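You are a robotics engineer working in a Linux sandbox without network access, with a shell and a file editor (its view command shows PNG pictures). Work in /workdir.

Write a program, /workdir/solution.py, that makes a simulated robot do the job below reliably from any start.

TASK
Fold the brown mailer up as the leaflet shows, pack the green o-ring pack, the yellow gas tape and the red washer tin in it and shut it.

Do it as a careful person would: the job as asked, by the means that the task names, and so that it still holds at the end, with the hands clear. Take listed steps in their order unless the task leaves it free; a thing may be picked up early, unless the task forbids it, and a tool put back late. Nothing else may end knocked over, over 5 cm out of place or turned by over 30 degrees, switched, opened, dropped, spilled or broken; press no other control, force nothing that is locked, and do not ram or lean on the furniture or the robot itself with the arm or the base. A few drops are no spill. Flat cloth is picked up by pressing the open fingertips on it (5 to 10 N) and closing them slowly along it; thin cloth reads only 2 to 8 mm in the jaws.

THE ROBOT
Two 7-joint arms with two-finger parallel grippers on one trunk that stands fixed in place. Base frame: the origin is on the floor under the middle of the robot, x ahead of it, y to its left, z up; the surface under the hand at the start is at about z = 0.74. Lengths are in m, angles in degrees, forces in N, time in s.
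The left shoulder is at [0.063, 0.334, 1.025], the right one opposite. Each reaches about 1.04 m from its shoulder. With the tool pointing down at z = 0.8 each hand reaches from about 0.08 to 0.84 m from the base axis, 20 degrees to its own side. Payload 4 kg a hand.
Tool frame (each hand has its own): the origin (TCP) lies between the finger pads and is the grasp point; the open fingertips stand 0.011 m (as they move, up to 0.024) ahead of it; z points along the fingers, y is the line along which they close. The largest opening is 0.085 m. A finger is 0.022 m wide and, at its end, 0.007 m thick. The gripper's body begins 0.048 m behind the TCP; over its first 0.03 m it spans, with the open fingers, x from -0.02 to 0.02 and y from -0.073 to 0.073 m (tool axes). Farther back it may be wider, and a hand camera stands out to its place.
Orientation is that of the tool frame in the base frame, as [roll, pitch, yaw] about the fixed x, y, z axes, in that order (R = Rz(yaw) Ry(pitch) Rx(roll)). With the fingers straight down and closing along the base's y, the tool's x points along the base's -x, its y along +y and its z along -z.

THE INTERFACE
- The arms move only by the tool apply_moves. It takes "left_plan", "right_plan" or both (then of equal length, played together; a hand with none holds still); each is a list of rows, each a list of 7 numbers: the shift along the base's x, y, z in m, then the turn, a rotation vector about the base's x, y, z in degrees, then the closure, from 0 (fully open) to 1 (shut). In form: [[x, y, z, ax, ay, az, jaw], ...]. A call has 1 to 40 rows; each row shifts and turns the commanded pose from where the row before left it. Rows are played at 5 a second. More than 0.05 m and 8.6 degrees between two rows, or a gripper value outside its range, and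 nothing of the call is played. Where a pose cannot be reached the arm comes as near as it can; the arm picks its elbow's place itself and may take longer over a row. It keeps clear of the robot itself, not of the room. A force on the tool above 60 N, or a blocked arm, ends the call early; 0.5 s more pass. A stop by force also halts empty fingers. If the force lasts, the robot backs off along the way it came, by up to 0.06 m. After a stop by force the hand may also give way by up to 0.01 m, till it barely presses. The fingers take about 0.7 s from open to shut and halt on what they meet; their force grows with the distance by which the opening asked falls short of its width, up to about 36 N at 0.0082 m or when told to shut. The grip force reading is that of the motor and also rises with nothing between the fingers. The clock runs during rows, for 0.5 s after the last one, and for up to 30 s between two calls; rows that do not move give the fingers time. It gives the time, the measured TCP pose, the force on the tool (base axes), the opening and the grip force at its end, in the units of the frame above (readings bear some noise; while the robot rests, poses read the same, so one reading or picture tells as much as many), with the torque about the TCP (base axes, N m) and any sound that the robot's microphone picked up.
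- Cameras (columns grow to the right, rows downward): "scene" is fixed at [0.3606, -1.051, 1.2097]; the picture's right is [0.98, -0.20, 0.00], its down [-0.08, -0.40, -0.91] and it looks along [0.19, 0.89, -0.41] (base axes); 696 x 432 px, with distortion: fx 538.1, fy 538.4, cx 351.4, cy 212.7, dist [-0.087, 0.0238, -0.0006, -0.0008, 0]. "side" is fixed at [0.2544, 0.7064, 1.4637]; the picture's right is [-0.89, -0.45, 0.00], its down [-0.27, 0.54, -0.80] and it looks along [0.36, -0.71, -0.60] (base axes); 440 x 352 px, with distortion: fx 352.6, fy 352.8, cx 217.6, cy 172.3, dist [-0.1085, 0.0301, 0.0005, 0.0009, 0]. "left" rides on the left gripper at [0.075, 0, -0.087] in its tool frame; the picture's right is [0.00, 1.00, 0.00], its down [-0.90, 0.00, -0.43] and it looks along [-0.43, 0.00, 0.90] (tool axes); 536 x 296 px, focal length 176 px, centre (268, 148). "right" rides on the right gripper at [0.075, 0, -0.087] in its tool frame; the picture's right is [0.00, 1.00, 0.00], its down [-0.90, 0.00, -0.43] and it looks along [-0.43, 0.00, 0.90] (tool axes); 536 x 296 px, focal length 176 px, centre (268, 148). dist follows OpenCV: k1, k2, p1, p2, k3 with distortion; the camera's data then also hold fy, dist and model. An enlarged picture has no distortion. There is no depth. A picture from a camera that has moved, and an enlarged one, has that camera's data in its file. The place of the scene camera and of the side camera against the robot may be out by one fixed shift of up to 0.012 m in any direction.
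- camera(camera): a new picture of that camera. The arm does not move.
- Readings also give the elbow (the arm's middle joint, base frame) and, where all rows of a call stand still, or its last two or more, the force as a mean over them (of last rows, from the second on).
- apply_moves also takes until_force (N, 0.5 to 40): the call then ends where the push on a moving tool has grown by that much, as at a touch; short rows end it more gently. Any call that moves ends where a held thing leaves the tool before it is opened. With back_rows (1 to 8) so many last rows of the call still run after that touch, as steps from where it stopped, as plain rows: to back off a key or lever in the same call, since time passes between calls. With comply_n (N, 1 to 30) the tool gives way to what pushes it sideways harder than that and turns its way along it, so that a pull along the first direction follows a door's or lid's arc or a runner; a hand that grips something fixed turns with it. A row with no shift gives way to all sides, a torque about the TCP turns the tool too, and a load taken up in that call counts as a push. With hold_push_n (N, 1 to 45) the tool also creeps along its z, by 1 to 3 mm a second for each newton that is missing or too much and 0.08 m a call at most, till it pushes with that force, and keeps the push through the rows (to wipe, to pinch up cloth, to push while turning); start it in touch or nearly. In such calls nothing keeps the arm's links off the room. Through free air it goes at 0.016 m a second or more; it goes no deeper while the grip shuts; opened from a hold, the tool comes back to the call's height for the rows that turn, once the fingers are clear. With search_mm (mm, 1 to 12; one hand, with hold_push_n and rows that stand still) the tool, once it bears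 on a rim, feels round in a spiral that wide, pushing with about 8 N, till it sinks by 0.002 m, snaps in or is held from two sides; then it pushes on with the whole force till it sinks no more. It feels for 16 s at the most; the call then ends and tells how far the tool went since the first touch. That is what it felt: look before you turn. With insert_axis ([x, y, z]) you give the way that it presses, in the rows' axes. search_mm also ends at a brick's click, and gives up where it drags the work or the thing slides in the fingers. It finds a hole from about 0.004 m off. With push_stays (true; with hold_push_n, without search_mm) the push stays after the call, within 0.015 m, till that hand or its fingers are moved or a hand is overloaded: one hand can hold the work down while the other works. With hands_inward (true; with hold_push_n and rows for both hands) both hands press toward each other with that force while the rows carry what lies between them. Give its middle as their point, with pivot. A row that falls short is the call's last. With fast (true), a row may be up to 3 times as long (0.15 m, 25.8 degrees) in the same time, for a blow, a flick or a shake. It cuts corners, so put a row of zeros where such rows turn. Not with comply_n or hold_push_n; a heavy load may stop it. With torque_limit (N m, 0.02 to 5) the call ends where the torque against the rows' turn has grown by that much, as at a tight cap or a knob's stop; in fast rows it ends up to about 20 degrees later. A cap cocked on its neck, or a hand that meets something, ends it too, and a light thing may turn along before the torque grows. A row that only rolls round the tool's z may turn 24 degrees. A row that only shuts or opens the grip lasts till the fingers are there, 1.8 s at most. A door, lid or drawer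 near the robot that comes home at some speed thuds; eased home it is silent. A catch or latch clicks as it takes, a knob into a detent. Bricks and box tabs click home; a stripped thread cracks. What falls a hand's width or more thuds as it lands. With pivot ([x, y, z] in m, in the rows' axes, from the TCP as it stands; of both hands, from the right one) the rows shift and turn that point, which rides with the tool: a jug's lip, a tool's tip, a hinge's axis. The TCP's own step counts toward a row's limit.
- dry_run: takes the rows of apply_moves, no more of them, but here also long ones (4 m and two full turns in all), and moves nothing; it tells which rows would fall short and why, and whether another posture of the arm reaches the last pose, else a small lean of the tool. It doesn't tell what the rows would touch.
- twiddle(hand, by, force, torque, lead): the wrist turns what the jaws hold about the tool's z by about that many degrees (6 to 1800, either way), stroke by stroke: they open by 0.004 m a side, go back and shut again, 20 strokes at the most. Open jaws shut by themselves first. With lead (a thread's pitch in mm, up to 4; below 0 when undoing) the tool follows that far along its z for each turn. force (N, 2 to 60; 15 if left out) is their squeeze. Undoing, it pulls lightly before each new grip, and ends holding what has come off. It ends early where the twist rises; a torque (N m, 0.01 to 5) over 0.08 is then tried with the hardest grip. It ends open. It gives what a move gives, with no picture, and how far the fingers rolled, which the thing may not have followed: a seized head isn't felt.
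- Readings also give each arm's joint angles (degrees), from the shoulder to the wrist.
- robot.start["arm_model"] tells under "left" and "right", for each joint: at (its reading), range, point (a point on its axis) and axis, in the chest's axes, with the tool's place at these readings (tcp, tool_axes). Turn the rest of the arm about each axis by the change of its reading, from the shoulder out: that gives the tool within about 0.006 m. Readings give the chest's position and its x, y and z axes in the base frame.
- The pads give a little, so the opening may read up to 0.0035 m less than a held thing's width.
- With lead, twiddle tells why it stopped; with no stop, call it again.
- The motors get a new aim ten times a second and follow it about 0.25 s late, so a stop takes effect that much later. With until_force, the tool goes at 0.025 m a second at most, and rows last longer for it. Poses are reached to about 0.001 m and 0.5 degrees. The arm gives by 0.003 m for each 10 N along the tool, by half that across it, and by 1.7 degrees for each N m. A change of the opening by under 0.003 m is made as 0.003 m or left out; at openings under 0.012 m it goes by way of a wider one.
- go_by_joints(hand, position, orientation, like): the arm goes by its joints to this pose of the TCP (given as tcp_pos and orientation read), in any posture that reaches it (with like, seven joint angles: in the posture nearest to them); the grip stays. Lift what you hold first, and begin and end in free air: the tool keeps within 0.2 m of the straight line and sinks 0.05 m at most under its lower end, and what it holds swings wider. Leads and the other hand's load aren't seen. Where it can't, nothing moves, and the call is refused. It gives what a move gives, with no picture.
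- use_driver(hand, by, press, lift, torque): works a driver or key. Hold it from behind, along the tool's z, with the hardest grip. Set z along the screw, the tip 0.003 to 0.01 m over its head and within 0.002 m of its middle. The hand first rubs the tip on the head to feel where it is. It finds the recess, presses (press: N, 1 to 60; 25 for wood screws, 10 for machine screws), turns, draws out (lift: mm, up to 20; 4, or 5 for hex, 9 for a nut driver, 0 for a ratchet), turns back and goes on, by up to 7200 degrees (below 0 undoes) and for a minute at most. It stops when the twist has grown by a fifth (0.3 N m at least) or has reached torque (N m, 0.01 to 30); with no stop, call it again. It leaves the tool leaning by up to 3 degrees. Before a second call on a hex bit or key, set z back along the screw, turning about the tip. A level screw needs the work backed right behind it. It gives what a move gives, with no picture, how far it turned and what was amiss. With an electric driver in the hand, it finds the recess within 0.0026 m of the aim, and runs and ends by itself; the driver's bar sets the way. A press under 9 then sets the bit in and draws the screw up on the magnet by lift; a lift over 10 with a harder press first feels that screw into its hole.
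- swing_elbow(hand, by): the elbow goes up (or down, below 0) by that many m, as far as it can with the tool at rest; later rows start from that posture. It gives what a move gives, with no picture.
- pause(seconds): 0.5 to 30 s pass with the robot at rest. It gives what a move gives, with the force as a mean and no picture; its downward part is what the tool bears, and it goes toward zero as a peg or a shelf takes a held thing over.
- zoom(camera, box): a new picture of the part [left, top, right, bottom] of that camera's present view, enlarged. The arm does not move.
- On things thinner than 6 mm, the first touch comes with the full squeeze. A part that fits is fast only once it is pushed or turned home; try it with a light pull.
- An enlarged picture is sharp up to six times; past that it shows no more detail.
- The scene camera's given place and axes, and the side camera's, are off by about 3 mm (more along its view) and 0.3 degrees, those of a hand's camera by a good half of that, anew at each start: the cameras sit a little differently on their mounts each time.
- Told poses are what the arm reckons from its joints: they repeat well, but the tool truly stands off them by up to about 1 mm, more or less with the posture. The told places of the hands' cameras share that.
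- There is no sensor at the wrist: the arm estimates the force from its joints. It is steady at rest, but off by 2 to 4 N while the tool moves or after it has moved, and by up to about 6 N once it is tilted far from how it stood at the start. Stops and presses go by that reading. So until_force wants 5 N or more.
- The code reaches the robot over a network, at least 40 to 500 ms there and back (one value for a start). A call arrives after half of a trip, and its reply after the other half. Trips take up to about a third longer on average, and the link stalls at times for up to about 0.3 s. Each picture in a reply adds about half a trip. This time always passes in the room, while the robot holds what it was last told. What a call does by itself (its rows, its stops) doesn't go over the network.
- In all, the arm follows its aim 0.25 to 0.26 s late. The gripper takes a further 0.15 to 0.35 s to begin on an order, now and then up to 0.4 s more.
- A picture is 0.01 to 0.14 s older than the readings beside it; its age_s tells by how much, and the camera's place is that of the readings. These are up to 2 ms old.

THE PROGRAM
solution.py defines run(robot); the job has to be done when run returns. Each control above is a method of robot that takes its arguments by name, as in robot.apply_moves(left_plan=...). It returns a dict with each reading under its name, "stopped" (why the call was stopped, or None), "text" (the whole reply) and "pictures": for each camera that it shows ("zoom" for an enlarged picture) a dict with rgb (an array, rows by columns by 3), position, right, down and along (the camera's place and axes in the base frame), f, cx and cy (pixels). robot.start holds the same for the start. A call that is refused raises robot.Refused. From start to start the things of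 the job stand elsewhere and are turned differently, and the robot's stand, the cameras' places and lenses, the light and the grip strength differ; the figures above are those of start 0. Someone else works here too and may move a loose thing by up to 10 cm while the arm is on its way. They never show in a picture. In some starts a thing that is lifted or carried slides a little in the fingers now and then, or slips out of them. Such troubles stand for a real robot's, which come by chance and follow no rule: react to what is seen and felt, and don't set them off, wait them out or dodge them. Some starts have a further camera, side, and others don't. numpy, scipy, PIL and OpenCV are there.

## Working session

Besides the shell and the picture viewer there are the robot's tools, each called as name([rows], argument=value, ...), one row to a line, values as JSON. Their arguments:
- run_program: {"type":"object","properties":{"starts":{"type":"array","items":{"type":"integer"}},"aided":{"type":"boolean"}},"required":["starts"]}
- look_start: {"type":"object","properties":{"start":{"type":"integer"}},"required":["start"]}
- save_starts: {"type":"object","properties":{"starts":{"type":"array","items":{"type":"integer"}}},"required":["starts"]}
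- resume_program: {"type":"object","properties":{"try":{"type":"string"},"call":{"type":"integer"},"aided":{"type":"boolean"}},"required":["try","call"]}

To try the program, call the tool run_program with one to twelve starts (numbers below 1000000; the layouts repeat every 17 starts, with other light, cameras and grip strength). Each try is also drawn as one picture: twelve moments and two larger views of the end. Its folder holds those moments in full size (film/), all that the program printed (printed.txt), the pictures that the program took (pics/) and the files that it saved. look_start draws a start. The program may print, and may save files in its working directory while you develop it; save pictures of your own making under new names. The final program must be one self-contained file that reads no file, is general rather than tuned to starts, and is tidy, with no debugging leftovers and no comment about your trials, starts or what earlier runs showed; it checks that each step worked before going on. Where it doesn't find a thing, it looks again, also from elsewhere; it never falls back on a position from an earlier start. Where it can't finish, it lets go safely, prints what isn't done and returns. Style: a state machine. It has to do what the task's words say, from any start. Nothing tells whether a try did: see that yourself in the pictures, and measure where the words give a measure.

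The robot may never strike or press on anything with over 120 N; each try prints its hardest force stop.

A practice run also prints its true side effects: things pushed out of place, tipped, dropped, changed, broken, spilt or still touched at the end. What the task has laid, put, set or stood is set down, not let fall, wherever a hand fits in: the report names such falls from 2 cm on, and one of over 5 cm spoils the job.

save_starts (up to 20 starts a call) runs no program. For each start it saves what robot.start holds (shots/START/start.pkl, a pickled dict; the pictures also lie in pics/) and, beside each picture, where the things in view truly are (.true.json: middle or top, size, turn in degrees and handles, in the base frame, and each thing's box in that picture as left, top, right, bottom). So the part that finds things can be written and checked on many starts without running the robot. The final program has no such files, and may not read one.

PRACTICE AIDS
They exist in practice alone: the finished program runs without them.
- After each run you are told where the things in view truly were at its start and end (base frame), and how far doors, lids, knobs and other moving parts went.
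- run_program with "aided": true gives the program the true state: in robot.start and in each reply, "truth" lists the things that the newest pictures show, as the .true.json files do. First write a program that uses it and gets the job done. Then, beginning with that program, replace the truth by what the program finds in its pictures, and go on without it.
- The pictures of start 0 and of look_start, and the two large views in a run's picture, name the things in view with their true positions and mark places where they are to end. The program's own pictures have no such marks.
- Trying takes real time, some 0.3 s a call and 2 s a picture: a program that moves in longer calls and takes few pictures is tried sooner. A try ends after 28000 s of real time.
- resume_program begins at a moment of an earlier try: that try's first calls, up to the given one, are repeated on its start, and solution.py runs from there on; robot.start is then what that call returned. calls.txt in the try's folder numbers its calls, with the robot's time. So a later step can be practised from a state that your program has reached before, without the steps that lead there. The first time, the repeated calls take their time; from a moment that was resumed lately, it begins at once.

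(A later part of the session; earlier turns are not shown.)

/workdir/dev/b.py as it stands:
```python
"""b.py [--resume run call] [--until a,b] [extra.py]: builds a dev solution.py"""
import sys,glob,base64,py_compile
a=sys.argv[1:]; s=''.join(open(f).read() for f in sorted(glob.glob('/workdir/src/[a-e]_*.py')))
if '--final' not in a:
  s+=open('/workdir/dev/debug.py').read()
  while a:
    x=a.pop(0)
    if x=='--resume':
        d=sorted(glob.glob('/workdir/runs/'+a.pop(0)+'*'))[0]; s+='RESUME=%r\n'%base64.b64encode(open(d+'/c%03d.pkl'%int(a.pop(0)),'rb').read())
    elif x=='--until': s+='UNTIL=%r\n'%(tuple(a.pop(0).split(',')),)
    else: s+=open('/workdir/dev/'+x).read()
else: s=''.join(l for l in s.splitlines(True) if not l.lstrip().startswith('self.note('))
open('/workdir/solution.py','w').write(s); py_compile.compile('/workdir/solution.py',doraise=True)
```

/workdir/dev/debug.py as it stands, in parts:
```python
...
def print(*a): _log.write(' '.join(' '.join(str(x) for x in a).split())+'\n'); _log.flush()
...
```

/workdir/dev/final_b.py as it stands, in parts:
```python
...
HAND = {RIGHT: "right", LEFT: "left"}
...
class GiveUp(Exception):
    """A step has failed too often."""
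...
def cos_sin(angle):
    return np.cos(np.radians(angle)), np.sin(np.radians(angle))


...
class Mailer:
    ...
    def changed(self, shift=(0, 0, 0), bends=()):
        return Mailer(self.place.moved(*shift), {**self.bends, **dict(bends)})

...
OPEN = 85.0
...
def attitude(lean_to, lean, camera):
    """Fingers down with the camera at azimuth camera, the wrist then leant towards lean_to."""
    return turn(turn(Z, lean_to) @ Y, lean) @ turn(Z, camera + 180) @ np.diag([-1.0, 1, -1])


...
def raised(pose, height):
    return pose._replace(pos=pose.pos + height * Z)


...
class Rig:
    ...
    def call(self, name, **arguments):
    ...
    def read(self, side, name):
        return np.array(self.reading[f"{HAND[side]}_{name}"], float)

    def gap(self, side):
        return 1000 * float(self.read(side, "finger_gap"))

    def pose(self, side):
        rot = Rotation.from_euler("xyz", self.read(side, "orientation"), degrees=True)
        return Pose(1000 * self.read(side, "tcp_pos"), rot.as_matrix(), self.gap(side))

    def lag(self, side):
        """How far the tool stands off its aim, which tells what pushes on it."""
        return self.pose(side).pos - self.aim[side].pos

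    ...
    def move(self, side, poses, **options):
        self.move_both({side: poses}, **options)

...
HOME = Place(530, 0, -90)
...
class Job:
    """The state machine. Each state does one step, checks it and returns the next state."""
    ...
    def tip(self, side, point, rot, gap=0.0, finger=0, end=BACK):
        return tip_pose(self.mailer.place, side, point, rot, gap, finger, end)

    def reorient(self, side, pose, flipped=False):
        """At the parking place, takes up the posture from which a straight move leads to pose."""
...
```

View /tmp/a.png

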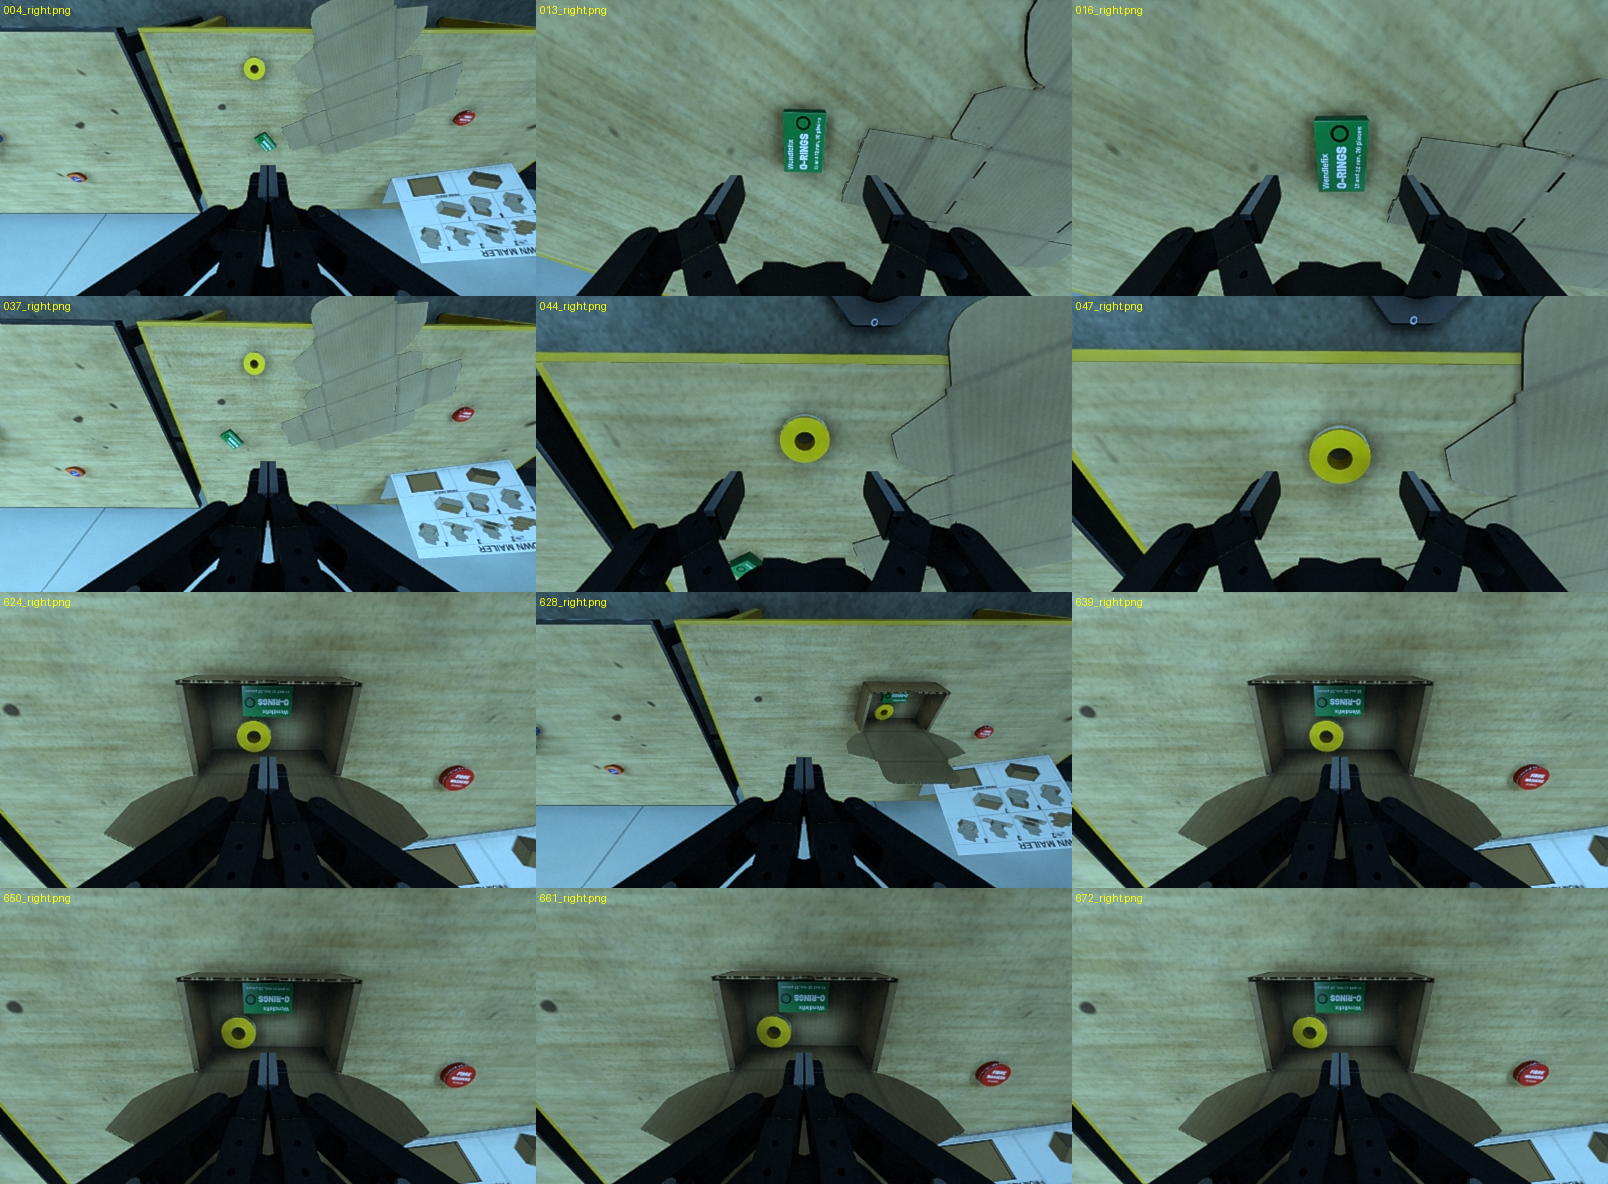

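View /tmp/b.png

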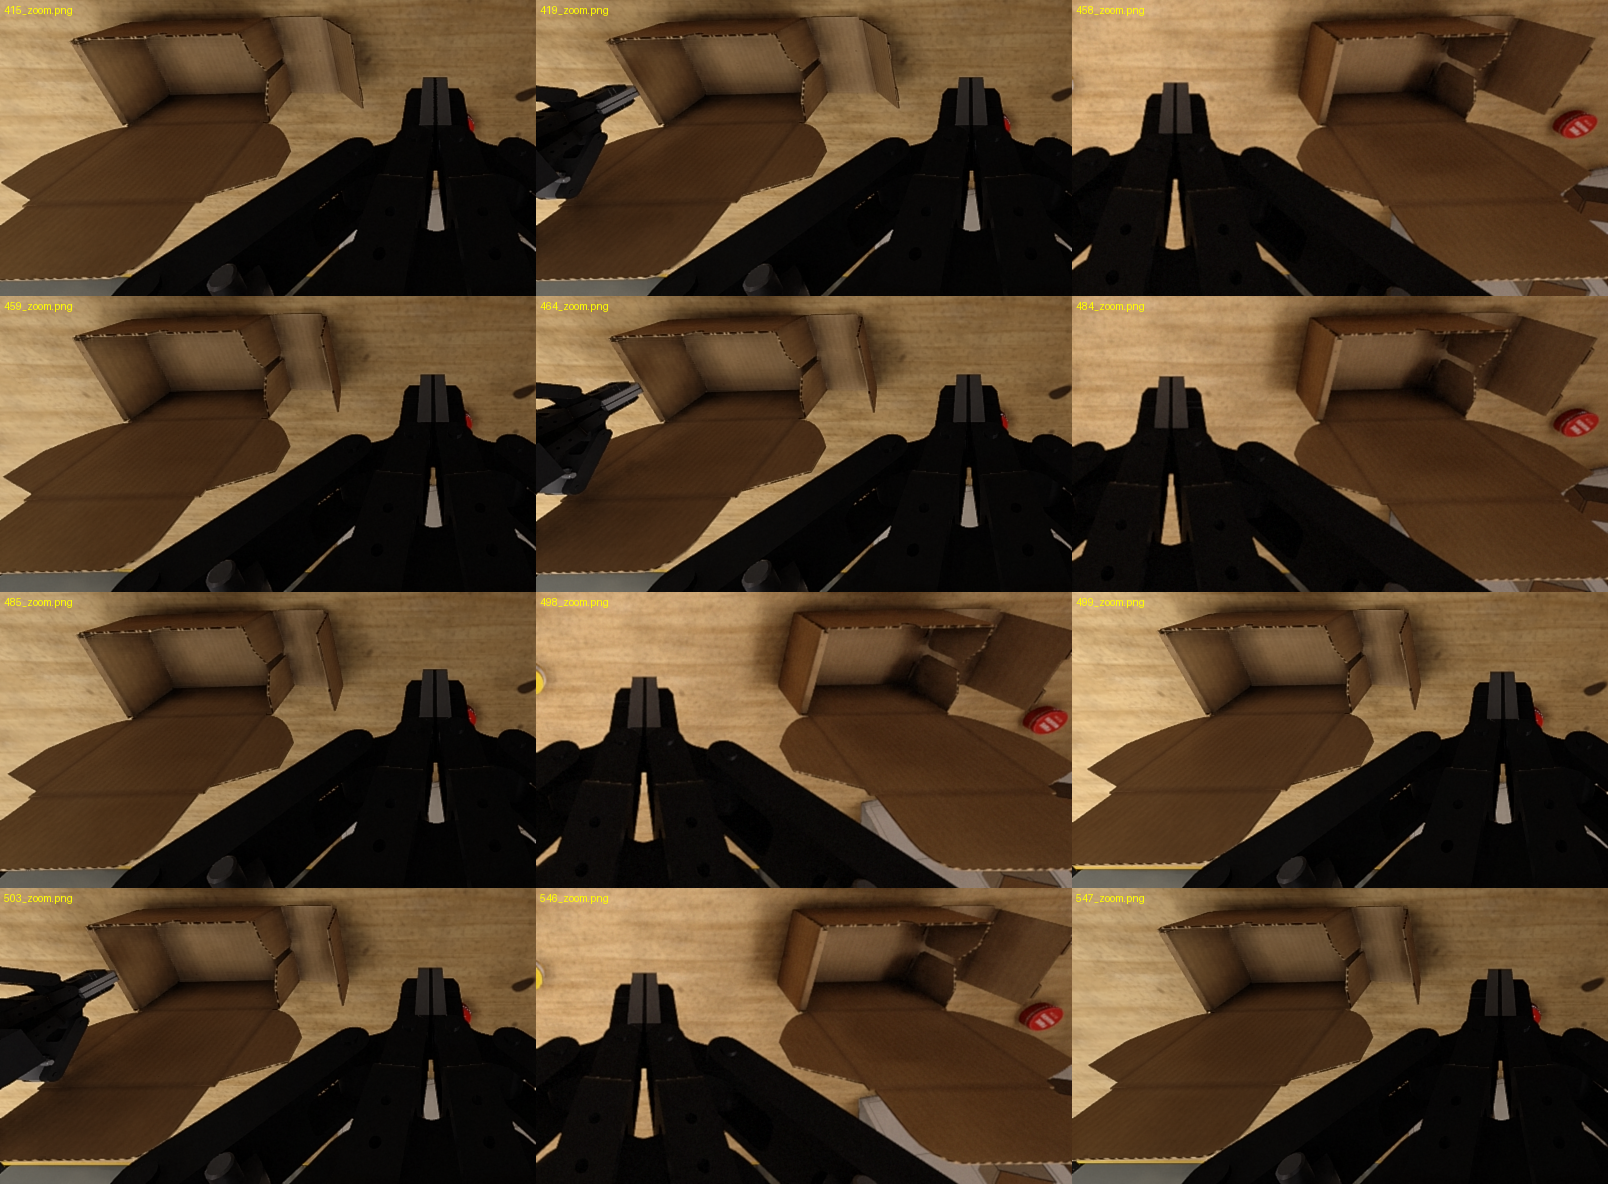

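```bash
cd /workdir && ls shots | wc -l && ls shots | tr '\n' ' ' && ls dev && python3 dev/b.py --until pack
```

```text
17
0 1 10 11 12 13 14 15 16 2 3 4 5 6 7 8 9 b.py
debug.py
e1.py
e2.py
e3.py
ed.py
ends.png
ends.py
f1.py
f2.py
fin.py
final_a.py
final_b.py
g1.py
kin.py
l.sh
lib.py
lib0.py
lib1.py
lib2.py
m.sh
mk.sh
off.py
ortho.py
p.sh
q.sh
reach.py
reach2.py
s.py
sn.py
src_048
src_051
src_056
src_060
steps.py
t1.py
t2.py
t3.py
t4.py
t5.py
t6.py
t7.py
t8.py
v.py
x1.py
x2.py
x3.py
```

run_program(starts=[1016], aided=true)

```text
start 1016: the program ran to its end; ended at 1062 s after 362 calls; force stops 0; side effects: none; picture: runs/064_start1016/film.png
truly, at the start (base frame, m): brown mailer middle [0.573, -0.059, 0.741], turned 58.0 degrees; green o-ring pack middle [0.441, -0.496, 0.748], turned 58.0 degrees; brown mailer inside top [0.57, -0.057, 0.743], turned 58.0 degrees; yellow gas tape middle [0.582, -0.478, 0.748], turned 146.0 degrees; red washer tin middle [0.579, 0.216, 0.748], turned -122.0 degrees; brown mailer right back ear middle [0.559, 0.092, 0.741], turned to 0.0 degrees (shut 90.0, open 0.0); brown mailer right lid wing middle [0.476, 0.135, 0.741], turned to 0.0 degrees (shut 90.0, open 0.0); brown mailer right outer wall middle [0.644, 0.053, 0.741], turned to -0.0 degrees (shut 90.0, open 0.0); brown mailer back wall middle [0.494, -0.01, 0.741], turned to -0.0 degrees (shut 90.0, open 0.0); brown mailer right wall top middle [0.664, 0.085, 0.741], turned to 0.0 degrees (shut 90.0, open 0.0); brown mailer lid middle [0.416, 0.039, 0.741], turned to -0.0 degrees (shut 90.0, open 0.0); brown mailer right inner wall middle [0.684, 0.117, 0.741], turned to 0.0 degrees (shut 90.0, open 0.0); brown mailer tuck flap middle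 [0.341, 0.086, 0.741], turned to -0.0 degrees (shut 90.0, open 0.0); brown mailer right front ear middle [0.715, -0.006, 0.741], turned to -0.0 degrees (shut 90.0, open 0.0); brown mailer left lid wing middle [0.356, -0.056, 0.741], turned to 0.0 degrees (shut 90.0, open 0.0); brown mailer left back ear middle [0.43, -0.113, 0.741], turned to 0.0 degrees (shut 90.0, open 0.0)
truly, at the end (base frame, m): brown mailer middle [0.544, -0.005, 0.741], turned -88.0 degrees; green o-ring pack middle [0.441, -0.496, 0.748], turned 58.0 degrees; brown mailer inside top [0.548, -0.005, 0.743], turned -88.0 degrees; yellow gas tape middle [0.582, -0.478, 0.748], turned 146.0 degrees; red washer tin middle [0.661, 0.34, 0.748], turned -122.0 degrees; brown mailer right lid wing middle [0.608, -0.116, 0.868], turned to 0.0 degrees (shut 90.0, open 0.0); brown mailer left lid wing middle [0.601, 0.109, 0.868], turned to 0.1 degrees (shut 90.0, open 0.0); brown mailer right wall top middle [0.547, -0.101, 0.81], turned to 91.6 degrees (shut 90.0, open 0.0); brown mailer left wall top middle [0.541, 0.09, 0.811], turned to 90.2 degrees (shut 90.0, open 0.0); brown mailer right front ear middle [0.514, -0.102, 0.775], turned to 89.5 degrees (shut 90.0, open 0.0); brown mailer left front ear middle [0.508, 0.089, 0.775], turned to 89.5 degrees (shut 90.0, open 0.0); brown mailer right outer wall middle [0.547, -0.104, 0.776], turned to 89.6 degrees (shut 90.0, open 0.0); brown mailer right inner wall middle [0.547, -0.097, 0.776], turned to 87.8 degrees (shut 90.0, open 0.0); brown mailer left outer wall middle [0.541, 0.093, 0.776], turned to 89.6 degrees (shut 90.0, open 0.0); brown mailer left inner wall middle [0.541, 0.086, 0.777], turned to 89.2 degrees (shut 90.0, open 0.0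); brown mailer tuck flap middle [0.606, -0.004, 0.956], turned to 0.0 degrees (shut 90.0, open 0.0)
truly, parts that move: brown mailer right back ear turns from 90 (shut) to 0 (open) degrees: 0 at the start, -63.4 to 162.8 on the way, 89.5 at the end; brown mailer right lid wing turns from 90 (shut) to 0 (open) degrees: 0 at the start, 0 to 0.1 on the way, 0 at the end; brown mailer right outer wall turns from 90 (shut) to 0 (open) degrees: -0 at the start, -0.1 to 90.4 on the way, 89.6 at the end; brown mailer back wall turns from 90 (shut) to 0 (open) degrees: -0 at the start, -0 to 157.7 on the way, 89.2 at the end; brown mailer right wall top turns from 90 (shut) to 0 (open) degrees: 0 at the start, 0 to 98 on the way, 91.6 at the end; brown mailer lid turns from 90 (shut) to 0 (open) degrees: -0 at the start, -0.2 to -0 on the way, -0.2 at the end; brown mailer right inner wall turns from 90 (shut) to 0 (open) degrees: 0 at the start, 0 to 107.7 on the way, 87.8 at the end; brown mailer tuck flap turns from 90 (shut) to 0 (open) degrees: -0 at the start, -0 to -0 on the way, 0 at the end
```

```bash
cd /workdir && python3 - <<'EOF'
from PIL import Image,ImageDraw
import glob
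def sheet(ps,out,W=640,H=354,nc=2):
    S=Image.new('RGB',(nc*W,H*((len(ps)+nc-1)//nc)))
    for k,p in enumerate(ps):
        im=Image.open(p).convert('RGB'); print(im.size); im=im.resize((W,H)); ImageDraw.Draw(im).text((4,4),p.split('/')[-1],fill=(255,255,0)); S.paste(im,(k%nc*W,k//nc*H))
    S.save(out)
sheet([f'runs/063_start1016/pics/{n}_zoom.png' for n in (322,356,371,419)],'/tmp/b.png')
EOF
awk '{printf "%s:%s ", $1, substr($4,1,4)}' runs/063_start1016/calls.txt | tr ' ' '\n' | grep -E "zoom|came|go_b" | tail -32 | tr '\n' ' '; echo; grep -h -A1 -E "lifted [RL]" runs/05[7-8]_start*/log.txt runs/06[014]_start*/log.txt | grep look | grep -o -E "[rl]o=[^ ]*( [rl]t=[^ ]*)?( [rl]i=[^ ]*)?" | tr '\n' ';'
```

```text
(536, 296)
(536, 296)
(536, 296)
(536, 296)
303:go_b 306:zoom 319:go_b 321:zoom 322:go_b 356:go_b 359:go_b 361:zoom 362:zoom 363:go_b 366:zoom 369:go_b 398:go_b 401:go_b 403:zoom 404:zoom 405:go_b 408:zoom 423:go_b 428:zoom 429:zoom 430:go_b 439:go_b 441:zoom 442:zoom 443:go_b 446:zoom 449:go_b 482:go_b 485:go_b 487:zoom 488:zoom 
ro=18/? ri=3/?;lo=2/? li=-17/?;lo=16/? li=4/?;ro=12/? ri=14/?;lo=-2/? li=11/?;lo=13/? li=13/?;ro=8/? ri=22/?;lo=1/? li=3/?;lo=15/? li=4/?;ro=16/? ri=5/?;lo=2/? li=-1/?;lo=15/? li=9/?;ro=11/? ri=8/?;ro=93/90;lo=-3/? li=7/?;ro=93/90;lo=18/? li=7/?;ro=18/? ri=-1/?;lo=-0/? li=2/?;lo=17/? li=2/?;ro=13/? ri=13/?;lo=1/? li=4/?;lo=15/? li=1/?;ro=18/? ri=5/?;lo=2/? li=8/?;lo=15/? li=4/?;ro=16/? ri=9/?;lo=1/? li=2/?;lo=15/? li=4/?;ro=12/? ri=7/?;lo=-4/? li=8/?;lo=-3/? li=11/?;lo=14/? li=11/?;ro=7/? ri=20/?;ro=93/90 ri=90/87;lo=4/? li=-17/?;ro=93/90 ri=90/87;lo=16/? li=4/?;ro=11/? ri=9/?;lo=4/? li=-11/?;lo=15/? li=4/?;ro=7/? ri=21/?;ro=93/90;lo=15/? li=2/?;ro=13/? ri=7/?;ro=93/90;lo=11/? li=13/?;ro=14/? ri=3/?;lo=-0/? li=3/?;lo=-2/? li=7/?;lo=17/?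 li=3/?;ro=19/? ri=-3/?;lo=0/? li=3/?;lo=16/? li=4/?;ro=12/? ri=14/?;lo=2/? li=3/?;lo=15/? li=3/?;ro=8/? ri=22/?;lo=3/? li=-1/?;lo=2/? li=7/?;lo=16/? li=5/?;ro=18/? ri=1/?;lo=-0/? li=3/?;lo=14/? li=7/?;ro=16/? ri=11/?;ro=93/90;lo=3/? li=-4/?;ro=93/90;lo=18/? li=5/?;ro=19/? ri=-5/?;ro=94/90!;lo=0/? li=2/?;ro=94/90!;lo=14/? li=6/?;ro=18/? ri=-0/?;lo=2/? li=3/?;lo=-0/? li=6/?;lo=14/? li=11/?;ro=14/? ri=11/?;lo=7/? li=-4/?;lo=16/? li=6/?;ro=14/? ri=4/?;lo=-1/? li=10/?;lo=15/? li=10/?;ro=17/? ri=2/?;lo=-0/? li=8/?;lo=15/? li=12/?;
```

View /tmp/b.png

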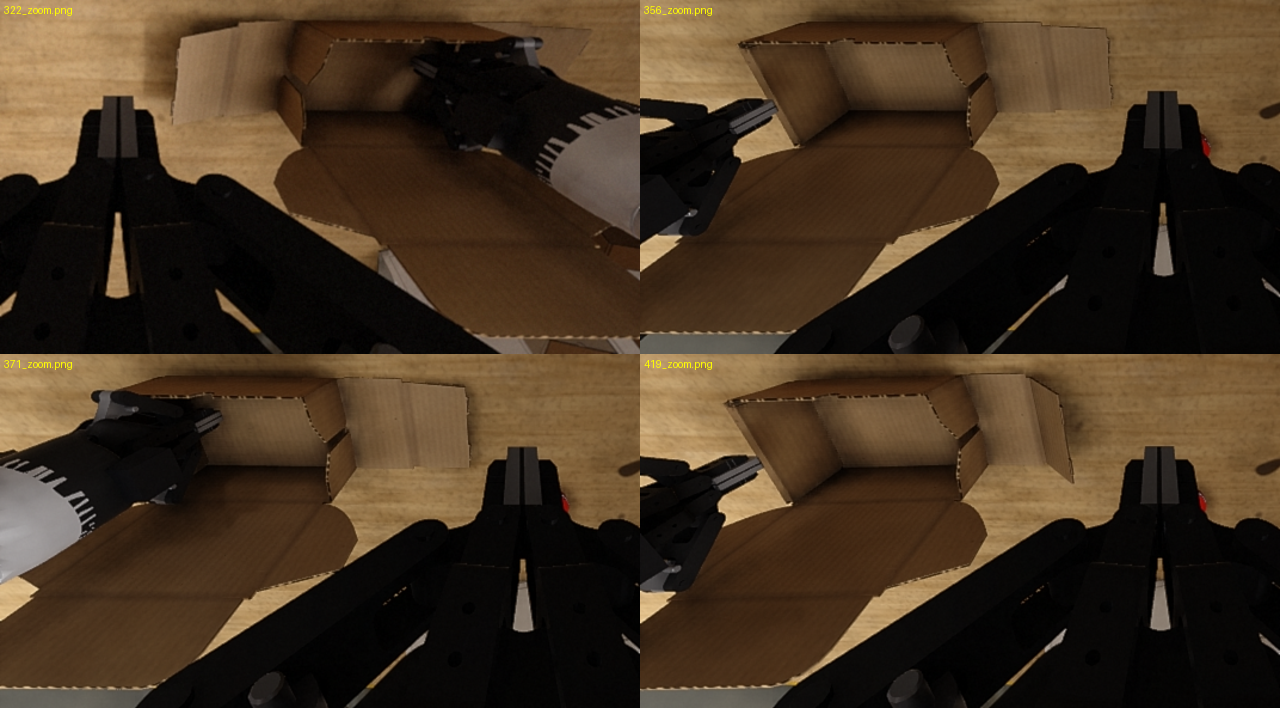

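```bash
cd /workdir && grep -n -E "roll_sides|preload|lifted|hold" runs/064_start1016/log.txt | tail -14 | cut -c1-150; ls runs/064_start1016/c*.pkl | tail -4; for r in 061_start206 061_start305 061_start35; do grep -E "preload|lifted" runs/$r/log.txt | tail -6 | cut -c1-130; done
cat > dev/x4.py <<'EOF'

def pad_lift(self, side, end, hinge, edge, v, top, camera):
        rig = self.rig
        outer = np.sign(attitude(0, 0, camera)[0, 1])
        def pad(u, w, lean=5):
            return self.tip(side, (u, v, w), attitude(0, lean, camera), OPEN, outer, end)
        def swung(angle, radius):
            c, s = np.multiply(cos_sin(angle), np.interp(angle, (20, 58), (1, 0.9)))
            return pad(hinge + radius * c, table + radius * s, np.interp(angle, (8, 45), (5, 28)))
        def tell(tag):
            rig.call('camera',camera=HAND[side]); T=D.fresh
            print(tag,'lag',rig.lag(side)@HOME.axes,'F',rig.read(side,'ft_force')@HOME.axes,'g',rig.gap(side),[round(T.get(HAND[side]+' '+n,{'now':-99})['now'],1) for n in ('outer wall','wall top','inner wall')], 'box',np.round(np.array(T.get('brown mailer',{'centre':[0,0,0]})['centre'])*1000,1))
        self.reorient(side, pad(edge + 14, 80))
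        rig.move(side, [pad(edge + 14, 80), pad(edge + 14, 6)])
        rig.move(side, [pad(edge + 14, -4)], step=2, rest=0, until_force=5)
        table = rig.pose(side).pos[2] - pad(0, 0).pos[2] - 0.2
        along, radius = side * self.mailer.place.axes[:, 0], edge - hinge - 5
        rig.move(side, [pad(edge + 14, table)])
        for inward in (-1, 5, 11, 17):
            rig.move(side, [pad(edge - inward, table)], step=3)
            tell(f'in {inward}')
            if rig.lag(side) @ along > 3:
                break
        self.mailer = self.mailer.changed((rig.lag(side) @ along - inward) * along)
        for angle in (0, 2, 4, 6, 8, 10, 14, 18, 26, 34, 42, 50, 58):
            rig.move(side, [swung(angle, radius)],step=8); tell(f'a {angle}')
        rig.move(side, [swung(top, 1.1 * radius + 17), swung(top - 25, 1.1 * radius + 40)], step=15)
        rig.move(side, [raised(rig.aim[side], 40)], rest=0); tell('off')
Job.pad_lift=pad_lift
def stop(self,*a): raise GiveUp('enough')
Job.roll_over=stop
EOF
```

```text
77:#210 hold R lag=[0. 0. 0.] F=[ 4 -7 24] g=85.5 err=[-2.2 4.6 -0. ]
86:#234 hold L lag=[0. 0. 0.] F=[-4 -6 19] g=85.5 err=[-1.9 -2.1 -0.4]
91:#256 straighten_walls -> roll_sides t=735 at=[11. -3. 2.] err=[-1.8 1.1 -0.2]
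93:#262 hold L lag=[0. 0. 0.] F=[-5 -8 30] g=0.0 fw=87
94:#268 preload 0.4 5 R lag=[4.1 1.1 0. ] F=[5 1 3] g=85.5
95:#269 lifted R lag=[ 0.1 -0.1 -0.8] F=[0 0 0] g=85.2 ro=40 rt=28 ri=11
109:#303 roll_sides -> roll_sides t=886 at=[11. -7. 1.] err=[-2. -0.2 -0.2]
111:#309 hold R lag=[0. 0. 0.] F=[ 4 -11 30] g=0.0 err=[-1.3 2.7 -0.2]
112:#315 preload 0.4 5 L lag=[-3.3 0.5 -0.2] F=[-7 0 2] g=85.2 err=[-1.6 2.2 0. ]
113:#316 lifted L lag=[-0.3 0.6 -0.8] F=[ 0 -1 0] g=85.2
115:#328 preload 0.5 5 L lag=[-4.8 0.3 -0.6] F=[-8 -2 2] g=85.5 lt=5
116:#329 lifted L lag=[-0.1 -0.7 -0.5] F=[-2 -1 -1] g=85.2 lt=23 li=10
129:#362 roll_sides -> roll_sides t=1061 at=[13. -6. 2.] err=[-1.4 -0.9 0. ]
130:#362 roll_sides -> pack t=1061 at=[13. -6. 2.] err=[-1.4 -0.9 0. ]
runs/064_start1016/c229.pkl
runs/064_start1016/c256.pkl
runs/064_start1016/c303.pkl
runs/064_start1016/c362.pkl
#242 preload 1.5 5 R lag=[ 6.5 1.2 -0.5] F=[ 9 -2 2] g=85.8
#243 lifted R lag=[-0.3 0.5 0.3] F=[-1 3 -2] g=85.1 ro=44 rt=23 ri=9
#287 preload 0.6 5 L lag=[-3.7 0.5 -0.4] F=[-7 -1 3] g=85.1
#288 lifted L lag=[ 0.3 0.1 -0.4] F=[2 0 0] g=84.8
#299 preload 0.7 5 L lag=[-4.7 0.6 -0.4] F=[-6 0 1] g=85.1 lt=4
#300 lifted L lag=[ 0. -0.5 0.2] F=[1 1 1] g=85.1 lt=23 li=11
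#260 preload 0.5 5 R lag=[ 3.5 1.3 -0.1] F=[ 5 -1 3] g=85.2
#261 lifted R lag=[-0.1 0.8 -0. ] F=[ 1 1 -1] g=85.2 err=[-2. -0.3 0.1] bw=87 ro=46 rt=18 ri=10
#307 preload 0.5 5 L lag=[-5.3 0.7 -0.2] F=[-9 2 2] g=85.2
#308 lifted L lag=[ 0. -1. -0.9] F=[-1 -1 1] g=85.2
#320 preload 0.5 5 L lag=[-3.4 0.4 0. ] F=[-6 -1 4] g=85.6 lt=10
#321 lifted L lag=[0. 0.3 0.3] F=[ 0 -2 1] g=85.2 lt=33 li=11
#273 preload 0.4 -1 R lag=[ 6. -0.7 -0.4] F=[10 -1 2] g=85.6 err=[-0.4 6.4 0.2]
#274 lifted R lag=[-0.1 -0.8 -0.7] F=[1 2 0] g=85.1 ro=42 rt=26 ri=12
#321 preload 0.4 11 L lag=[-8.5 0.3 -0.7] F=[-13 -1 2] g=85.6 err=[-0.8 3.1 -0.1]
#322 lifted L lag=[-0.7 0.1 -1. ] F=[ 1 -1 1] g=85.1
#334 preload 0.4 5 L lag=[-4.9 0.4 -0.3] F=[-7 -1 3] g=85.6 lt=5 li=-2
#335 lifted L lag=[-0.2 -0. -0. ] F=[ 1 -2 3] g=85.1 lfe=84 lt=22 li=10
```

```bash
cd /workdir && python3 dev/b.py --resume 064_start1016 303 x4.py
```

```text
(no output)
```

resume_program(try="064_start1016", call=303, aided=true)

```text
start 1016: the program ran to its end; ended at 996 s after 90 calls; force stops 0; side effects: mailer is still touched; mailer front is still touched; picture: runs/065_start1016/film.png
truly, at the start (base frame, m): brown mailer middle [0.573, -0.059, 0.741], turned 58.0 degrees; green o-ring pack middle [0.441, -0.496, 0.748], turned 58.0 degrees; brown mailer inside top [0.57, -0.057, 0.743], turned 58.0 degrees; yellow gas tape middle [0.582, -0.478, 0.748], turned 146.0 degrees; red washer tin middle [0.579, 0.216, 0.748], turned -122.0 degrees; brown mailer right back ear middle [0.559, 0.092, 0.741], turned to 0.0 degrees (shut 90.0, open 0.0); brown mailer right lid wing middle [0.476, 0.135, 0.741], turned to 0.0 degrees (shut 90.0, open 0.0); brown mailer right outer wall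 middle [0.644, 0.053, 0.741], turned to -0.0 degrees (shut 90.0, open 0.0); brown mailer back wall middle [0.494, -0.01, 0.741], turned to -0.0 degrees (shut 90.0, open 0.0); brown mailer right wall top middle [0.664, 0.085, 0.741], turned to 0.0 degrees (shut 90.0, open 0.0); brown mailer lid middle [0.416, 0.039, 0.741], turned to -0.0 degrees (shut 90.0, open 0.0); brown mailer right inner wall middle [0.684, 0.117, 0.741], turned to 0.0 degrees (shut 90.0, open 0.0); brown mailer tuck flap middle [0.341, 0.086, 0.741], turned to -0.0 degrees (shut 90.0, open 0.0); brown mailer right front ear middle [0.715, -0.006, 0.741], turned to -0.0 degrees (shut 90.0, open 0.0); brown mailer left lid wing middle [0.356, -0.056, 0.741], turned to 0.0 degrees (shut 90.0, open 0.0); brown mailer left back ear middle [0.43, -0.113, 0.741], turned to 0.0 degrees (shut 90.0, open 0.0)
truly, at the end (base frame, m): brown mailer middle [0.544, -0.006, 0.741], turned -88.0 degrees; green o-ring pack middle [0.441, -0.496, 0.748], turned 58.0 degrees; brown mailer inside top [0.548, -0.006, 0.743], turned -88.0 degrees; yellow gas tape middle [0.582, -0.478, 0.748], turned 146.0 degrees; red washer tin middle [0.661, 0.34, 0.748], turned -122.0 degrees; brown mailer right inner wall middle [0.547, -0.097, 0.776], turned to 87.8 degrees (shut 90.0, open 0.0); brown mailer right outer wall middle [0.547, -0.105, 0.776], turned to 89.6 degrees (shut 90.0, open 0.0); brown mailer right front ear middle [0.513, -0.102, 0.776], turned to 89.5 degrees (shut 90.0, open 0.0); brown mailer right wall top middle [0.547, -0.101, 0.81], turned to 91.6 degrees (shut 90.0, open 0.0); brown mailer right back ear middle [0.581, -0.1, 0.775], turned to 89.5 degrees (shut 90.0, open 0.0); brown mailer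 front wall middle [0.483, -0.008, 0.776], turned to 86.9 degrees (shut 90.0, open 0.0); brown mailer back wall middle [0.604, -0.004, 0.776], turned to 88.2 degrees (shut 90.0, open 0.0); brown mailer right lid wing middle [0.611, -0.117, 0.868], turned to 0.0 degrees (shut 90.0, open 0.0); brown mailer lid middle [0.607, -0.004, 0.868], turned to -0.2 degrees (shut 90.0, open 0.0); brown mailer left front ear middle [0.507, 0.089, 0.776], turned to 88.3 degrees (shut 90.0, open 0.0); brown mailer left back ear middle [0.575, 0.093, 0.775], turned to 83.5 degrees (shut 90.0, open 0.0)
truly, parts that move: brown mailer right back ear turns from 90 (shut) to 0 (open) degrees: 0 at the start, -63.4 to 162.8 on the way, 89.5 at the end; brown mailer right lid wing turns from 90 (shut) to 0 (open) degrees: 0 at the start, 0 to 0.1 on the way, 0 at the end; brown mailer right outer wall turns from 90 (shut) to 0 (open) degrees: -0 at the start, -0.1 to 90.4 on the way, 89.6 at the end; brown mailer back wall turns from 90 (shut) to 0 (open) degrees: -0 at the start, -0 to 157.7 on the way, 88.2 at the end; brown mailer right wall top turns from 90 (shut) to 0 (open) degrees: 0 at the start, 0 to 98 on the way, 91.6 at the end; brown mailer lid turns from 90 (shut) to 0 (open) degrees: -0 at the start, -0.2 to -0 on the way, -0.2 at the end; brown mailer right inner wall turns from 90 (shut) to 0 (open) degrees: 0 at the start, 0 to 107.7 on the way, 87.8 at the end; brown mailer tuck flap turns from 90 (shut) to 0 (open) degrees: -0 at the start, -0 to -0 on the way, 0 at the end
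```

```bash
cd /workdir && d=$(ls -d runs/065*); grep -v -E "^(Traceback| File|  )" $d/log.txt | head -50 | cut -c1-130
```

```text
#309 look 0.83 at=[12. -7. 2.] err=[-0.8 -0.2 -0.3] lfe=85/88
#311 hold R lag=[0. 0. 0.] F=[ 4 -10 30] g=0.0 lbe=83
in -1 lag [-0.6 0.4 0.2] F [-1.3 0.6 0.2] g 85.2 [0.0, 0.2, -0.1] box [543. -6. 741.]
in 5 lag [-6.3 0.5 -0.3] F [-9. -0.2 1.2] g 85.2 [-0.0, 0.2, -0.1] box [543. -6. 741.]
a 0 lag [-5. 0.5 -0.1] F [-7.5 0.2 0.2] g 85.2 [0.0, 0.2, -0.1] box [543. -6. 741.]
a 2 lag [-5.3 0.8 -1.2] F [-6.2 -0.3 -1. ] g 85.2 [0.5, 1.0, 1.0] box [543. -6. 741.]
a 4 lag [-4.8 0.8 -0.8] F [-5.8 1. -1.3] g 85.2 [0.5, 3.2, 3.1] box [543. -6. 741.]
a 6 lag [-4.6 0.8 -0.6] F [-5. 1.2 -1.4] g 85.2 [0.7, 5.0, 4.9] box [543. -6. 741.]
a 8 lag [-4.4 0.7 -1.3] F [-5.7 0.5 -1.6] g 85.2 [1.2, 6.2, 6.1] box [543. -6. 741.]
a 10 lag [-3.4 0.6 -0.5] F [-4.7 -1.1 -0.8] g 85.2 [1.8, 8.0, 7.9] box [543. -6. 741.]
a 14 lag [-3.4 0.9 -0.8] F [-4.5 -0.3 -0.3] g 85.2 [4.0, 9.6, 9.4] box [544. -6. 741.]
a 18 lag [-2.4 1. 0.2] F [-4.2 -1.7 0.2] g 85.2 [7.3, 10.8, 10.3] box [544. -6. 741.]
a 26 lag [-2.9 0.8 0.1] F [-3.3 -1.7 -0.4] g 85.2 [11.1, 14.6, 14.0] box [544. -6. 741.]
a 34 lag [-0.4 0.5 0.4] F [-0.6 -0.7 -1. ] g 85.2 [-99, 3.7, -1.3] box [544. -6. 741.]
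a 42 lag [-0.6 0.6 0.2] F [-0.3 -0.2 0.4] g 85.2 [-99, 3.7, -99] box [544. -6. 741.]
a 50 lag [-0.6 0.8 -0.4] F [ 0.1 -0.6 0.2] g 85.2 [0.1, -99, -99] box [544. -6. 741.]
a 58 lag [-0.1 0.4 0.4] F [-0.8 -0.3 -1.2] g 85.2 [0.1, -99, -99] box [544. -6. 741.]
off lag [-0.9 1. -1.3] F [ 0.1 -1.7 0.4] g 85.2 [-99, -99, -99] box [544. -6. 741.]
#352 look 0.85 at=[12. -4. 2.] err=[-2.1 2.6 0. ] lo=6/? li=-11/?
in -1 lag [0.5 0.8 0.1] F [-0.7 0.3 1.7] g 85.2 [0.1, 3.7, -1.3] box [544. -6. 741.]
in 5 lag [-5. 0.7 -0.2] F [-7.6 0.5 0.7] g 85.2 [-0.0, 3.9, -1.3] box [544. -6. 741.]
a 0 lag [-5. 0.7 -0.2] F [-7.5 0.8 0.5] g 85.2 [-0.0, 3.9, -1.3] box [544. -6. 741.]
a 2 lag [-5. 0.7 -0.8] F [-6.8 0.6 -1.4] g 85.2 [-0.0, 5.6, 0.2] box [544. -6. 741.]
a 4 lag [-4.4 0.8 -0.2] F [-7. 0.2 -0.6] g 85.2 [-0.0, 8.1, 2.3] box [544. -6. 741.]
a 6 lag [-4.1 0.7 -0.1] F [-6.7 0.9 0.1] g 85.2 [-0.0, 10.2, 4.1] box [544. -6. 741.]
a 8 lag [-3.5 0.8 -0.1] F [-5.5 0.8 0.4] g 85.2 [-0.0, 12.4, 6.0] box [544. -6. 741.]
a 10 lag [-2.5 0.7 0.2] F [-5. 0.2 -0.8] g 85.2 [-0.0, 14.7, 7.8] box [544. -6. 741.]
a 14 lag [-1.6 0.5 0.3] F [-3. 0.3 -1.9] g 85.2 [2.9, 16.1, 8.9] box [544. -6. 741.]
a 18 lag [-0.7 0.4 0.4] F [-2.4 -0.6 -1.3] g 85.2 [6.3, 16.9, 9.5] box [544. -6. 741.]
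a 26 lag [-0.3 0.4 0.4] F [-2.8 -1.3 -0.6] g 85.2 [11.4, 20.2, 12.1] box [544. -6. 741.]
a 34 lag [-0.4 0.6 0.6] F [-2.3 -0.8 -1.6] g 85.2 [17.6, 22.7, 13.6] box [544. -6. 741.]
a 42 lag [-0.3 0.4 0.5] F [-0.6 0.2 -0.6] g 85.2 [26.5, 21.8, 12.4] box [544. -6. 741.]
a 50 lag [0.2 0.2 0.5] F [-1.1 -0.2 -0.7] g 85.2 [-99, 20.7, 11.3] box [544. -6. 741.]
a 58 lag [0.6 0.3 0.4] F [-0.6 -1. -0.1] g 85.2 [-99, 18.9, 9.8] box [544. -6. 741.]
off lag [ 0. -0.1 0.4] F [-0.6 -0.1 -0.9] g 84.8 [-99, -99, 1.3] box [544. -6. 741.]
#393 look 0.86 at=[12. -4. 2.] err=[-1.6 2.3 0. ] lo=19/? li=4/?
```

save_starts(starts=[2001,2002,2003,2004,2005,2006,2007,2008,2009,2010,2011,2012,2013,2014,2015,2016,2017,2018,2019,2020])

```text
shots/2001: start.pkl, pics/000_scene.true.json, pics/000_right.true.json, pics/000_left.true.json, pics/000_side.true.json
shots/2002: start.pkl, pics/000_scene.true.json, pics/000_right.true.json, pics/000_left.true.json, pics/000_side.true.json
shots/2003: start.pkl, pics/000_scene.true.json, pics/000_right.true.json, pics/000_left.true.json, pics/000_side.true.json
shots/2004: start.pkl, pics/000_scene.true.json, pics/000_right.true.json, pics/000_left.true.json, pics/000_side.true.json
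shots/2005: start.pkl, pics/000_scene.true.json, pics/000_right.true.json, pics/000_left.true.json, pics/000_side.true.json
shots/2006: start.pkl, pics/000_scene.true.json, pics/000_right.true.json, pics/000_left.true.json, pics/000_side.true.json
shots/2007: start.pkl, pics/000_scene.true.json, pics/000_right.true.json, pics/000_left.true.json, pics/000_side.true.json
shots/2008: start.pkl, pics/000_scene.true.json, pics/000_right.true.json, pics/000_left.true.json, pics/000_side.true.json
shots/2009: start.pkl, pics/000_scene.true.json, pics/000_right.true.json, pics/000_left.true.json, pics/000_side.true.json
shots/2010: start.pkl, pics/000_scene.true.json, pics/000_right.true.json, pics/000_left.true.json, pics/000_side.true.json
shots/2011: start.pkl, pics/000_scene.true.json, pics/000_right.true.json, pics/000_left.true.json, pics/000_side.true.json
shots/2012: start.pkl, pics/000_scene.true.json, pics/000_right.true.json, pics/000_left.true.json, pics/000_side.true.json
shots/2013: start.pkl, pics/000_scene.true.json, pics/000_right.true.json, pics/000_left.true.json, pics/000_side.true.json
shots/2014: start.pkl, pics/000_scene.true.json, pics/000_right.true.json, pics/000_left.true.json, pics/000_side.true.json
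shots/2015: start.pkl, pics/000_scene.true.json, pics/000_right.true.json, pics/000_left.true.json, pics/000_side.true.json
shots/2016: start.pkl, pics/000_scene.true.json, pics/000_right.true.json, pics/000_left.true.json, pics/000_side.true.json
shots/2017: start.pkl, pics/000_scene.true.json, pics/000_right.true.json, pics/000_left.true.json, pics/000_side.true.json
shots/2018: start.pkl, pics/000_scene.true.json, pics/000_right.true.json, pics/000_left.true.json, pics/000_side.true.json
shots/2019: start.pkl, pics/000_scene.true.json, pics/000_right.true.json, pics/000_left.true.json, pics/000_side.true.json
shots/2020: start.pkl, pics/000_scene.true.json, pics/000_right.true.json, pics/000_left.true.json, pics/000_side.true.json
```

save_starts(starts=[2021,2022,2023,2024,2025,2026,2027,2028,2029,2030,2031,2032,2033,2034,2035,2036,2037,2038,2039,2040])

```text
shots/2021: start.pkl, pics/000_scene.true.json, pics/000_right.true.json, pics/000_left.true.json, pics/000_side.true.json
shots/2022: start.pkl, pics/000_scene.true.json, pics/000_right.true.json, pics/000_left.true.json, pics/000_side.true.json
shots/2023: start.pkl, pics/000_scene.true.json, pics/000_right.true.json, pics/000_left.true.json, pics/000_side.true.json
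shots/2024: start.pkl, pics/000_scene.true.json, pics/000_right.true.json, pics/000_left.true.json, pics/000_side.true.json
shots/2025: start.pkl, pics/000_scene.true.json, pics/000_right.true.json, pics/000_left.true.json, pics/000_side.true.json
shots/2026: start.pkl, pics/000_scene.true.json, pics/000_right.true.json, pics/000_left.true.json, pics/000_side.true.json
shots/2027: start.pkl, pics/000_scene.true.json, pics/000_right.true.json, pics/000_left.true.json, pics/000_side.true.json
shots/2028: start.pkl, pics/000_scene.true.json, pics/000_right.true.json, pics/000_left.true.json, pics/000_side.true.json
shots/2029: start.pkl, pics/000_scene.true.json, pics/000_right.true.json, pics/000_left.true.json, pics/000_side.true.json
shots/2030: start.pkl, pics/000_scene.true.json, pics/000_right.true.json, pics/000_left.true.json, pics/000_side.true.json
shots/2031: start.pkl, pics/000_scene.true.json, pics/000_right.true.json, pics/000_left.true.json, pics/000_side.true.json
shots/2032: start.pkl, pics/000_scene.true.json, pics/000_right.true.json, pics/000_left.true.json, pics/000_side.true.json
shots/2033: start.pkl, pics/000_scene.true.json, pics/000_right.true.json, pics/000_left.true.json, pics/000_side.true.json
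shots/2034: start.pkl, pics/000_scene.true.json, pics/000_right.true.json, pics/000_left.true.json, pics/000_side.true.json
shots/2035: start.pkl, pics/000_scene.true.json, pics/000_right.true.json, pics/000_left.true.json, pics/000_side.true.json
shots/2036: start.pkl, pics/000_scene.true.json, pics/000_right.true.json, pics/000_left.true.json, pics/000_side.true.json
shots/2037: start.pkl, pics/000_scene.true.json, pics/000_right.true.json, pics/000_left.true.json, pics/000_side.true.json
shots/2038: start.pkl, pics/000_scene.true.json, pics/000_right.true.json, pics/000_left.true.json, pics/000_side.true.json
shots/2039: start.pkl, pics/000_scene.true.json, pics/000_right.true.json, pics/000_left.true.json, pics/000_side.true.json
shots/2040: start.pkl, pics/000_scene.true.json, pics/000_right.true.json, pics/000_left.true.json, pics/000_side.true.json
```

save_starts(starts=[2041,2042,2043,2044,2045,2046,2047,2048,2049,2050,2051,2052,2053,2054,2055,2056,2057,2058,2059,2060])

```text
shots/2041: start.pkl, pics/000_scene.true.json, pics/000_right.true.json, pics/000_left.true.json, pics/000_side.true.json
shots/2042: start.pkl, pics/000_scene.true.json, pics/000_right.true.json, pics/000_left.true.json, pics/000_side.true.json
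shots/2043: start.pkl, pics/000_scene.true.json, pics/000_right.true.json, pics/000_left.true.json, pics/000_side.true.json
shots/2044: start.pkl, pics/000_scene.true.json, pics/000_right.true.json, pics/000_left.true.json, pics/000_side.true.json
shots/2045: start.pkl, pics/000_scene.true.json, pics/000_right.true.json, pics/000_left.true.json, pics/000_side.true.json
shots/2046: start.pkl, pics/000_scene.true.json, pics/000_right.true.json, pics/000_left.true.json, pics/000_side.true.json
shots/2047: start.pkl, pics/000_scene.true.json, pics/000_right.true.json, pics/000_left.true.json, pics/000_side.true.json
shots/2048: start.pkl, pics/000_scene.true.json, pics/000_right.true.json, pics/000_left.true.json, pics/000_side.true.json
shots/2049: start.pkl, pics/000_scene.true.json, pics/000_right.true.json, pics/000_left.true.json, pics/000_side.true.json
shots/2050: start.pkl, pics/000_scene.true.json, pics/000_right.true.json, pics/000_left.true.json, pics/000_side.true.json
shots/2051: start.pkl, pics/000_scene.true.json, pics/000_right.true.json, pics/000_left.true.json, pics/000_side.true.json
shots/2052: start.pkl, pics/000_scene.true.json, pics/000_right.true.json, pics/000_left.true.json, pics/000_side.true.json
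shots/2053: start.pkl, pics/000_scene.true.json, pics/000_right.true.json, pics/000_left.true.json, pics/000_side.true.json
shots/2054: start.pkl, pics/000_scene.true.json, pics/000_right.true.json, pics/000_left.true.json, pics/000_side.true.json
shots/2055: start.pkl, pics/000_scene.true.json, pics/000_right.true.json, pics/000_left.true.json, pics/000_side.true.json
shots/2056: start.pkl, pics/000_scene.true.json, pics/000_right.true.json, pics/000_left.true.json, pics/000_side.true.json
shots/2057: start.pkl, pics/000_scene.true.json, pics/000_right.true.json, pics/000_left.true.json, pics/000_side.true.json
shots/2058: start.pkl, pics/000_scene.true.json, pics/000_right.true.json, pics/000_left.true.json, pics/000_side.true.json
shots/2059: start.pkl, pics/000_scene.true.json, pics/000_right.true.json, pics/000_left.true.json, pics/000_side.true.json
shots/2060: start.pkl, pics/000_scene.true.json, pics/000_right.true.json, pics/000_left.true.json, pics/000_side.true.json
```

```bash
cd /workdir && ls shots/2001 shots/2001/pics && cat dev/g1.py | head -40
```

```text
shots/2001:
pics
start.pkl

shots/2001/pics:
000_left.json
000_left.png
000_left.true.json
000_right.json
000_right.png
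000_right.true.json
000_scene.json
000_scene.png
000_scene.true.json
000_side.json
000_side.png
000_side.true.json
"""which places and yaws of the goods can be packed straight away"""
src=open('/workdir/dev/reach.py').read().split("if __name__")[0]; exec(src)
j=Job.__new__(Job); j.rig=Dry(); j.mailer=Mailer(Place(545,-2,-89))
def test(name,place,verbose=False):
    j.goods={name:place}; side=RIGHT if place.y<0 else LEFT
    def onward(grip):
        berth = j.berth(name, side, grip)
        u, v, _ = j.mailer.place.from_base(berth.pos)
        beside = [berth._replace(pos=berth.pos + j.mailer.place.axes @ (side * out - u, -30 - v, height))
                  for out, height in ((280, 28), (190, 28), (175, 100), (side * u, 100))]
        return [raised(grip, 30), *beside, raised(berth, 90), berth]
    if verbose:
        def reach(side,poses):
            arm=j.rig.arms[side]; joints,miss=arm.posture(poses[0]); print('first',joints,miss)
            for last, pose in zip(poses, poses[1:]):
                spin = turn_between(last.rot, pose.rot)
                for share in (0.25, 0.5, 0.75, 1):
                    between = Pose(last.pos + share * (pose.pos - last.pos), turn(spin, share) @ last.rot, 0)
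                    joints, more, _ = arm.solve(between, joints, 20, elbow_up=0.1)
                print('  ',pose.pos,joints,round(more,1))
            return False
        j.reachable=reach
    return j.choose_grip(name,side,[0 if name==PACK else 20],[GOODS[name].length],onward)
if __name__=='__main__':
    a=j.rig.arms[RIGHT]; print(a.low,a.high)
    test(PACK,Place(505,-465,75),True)
```

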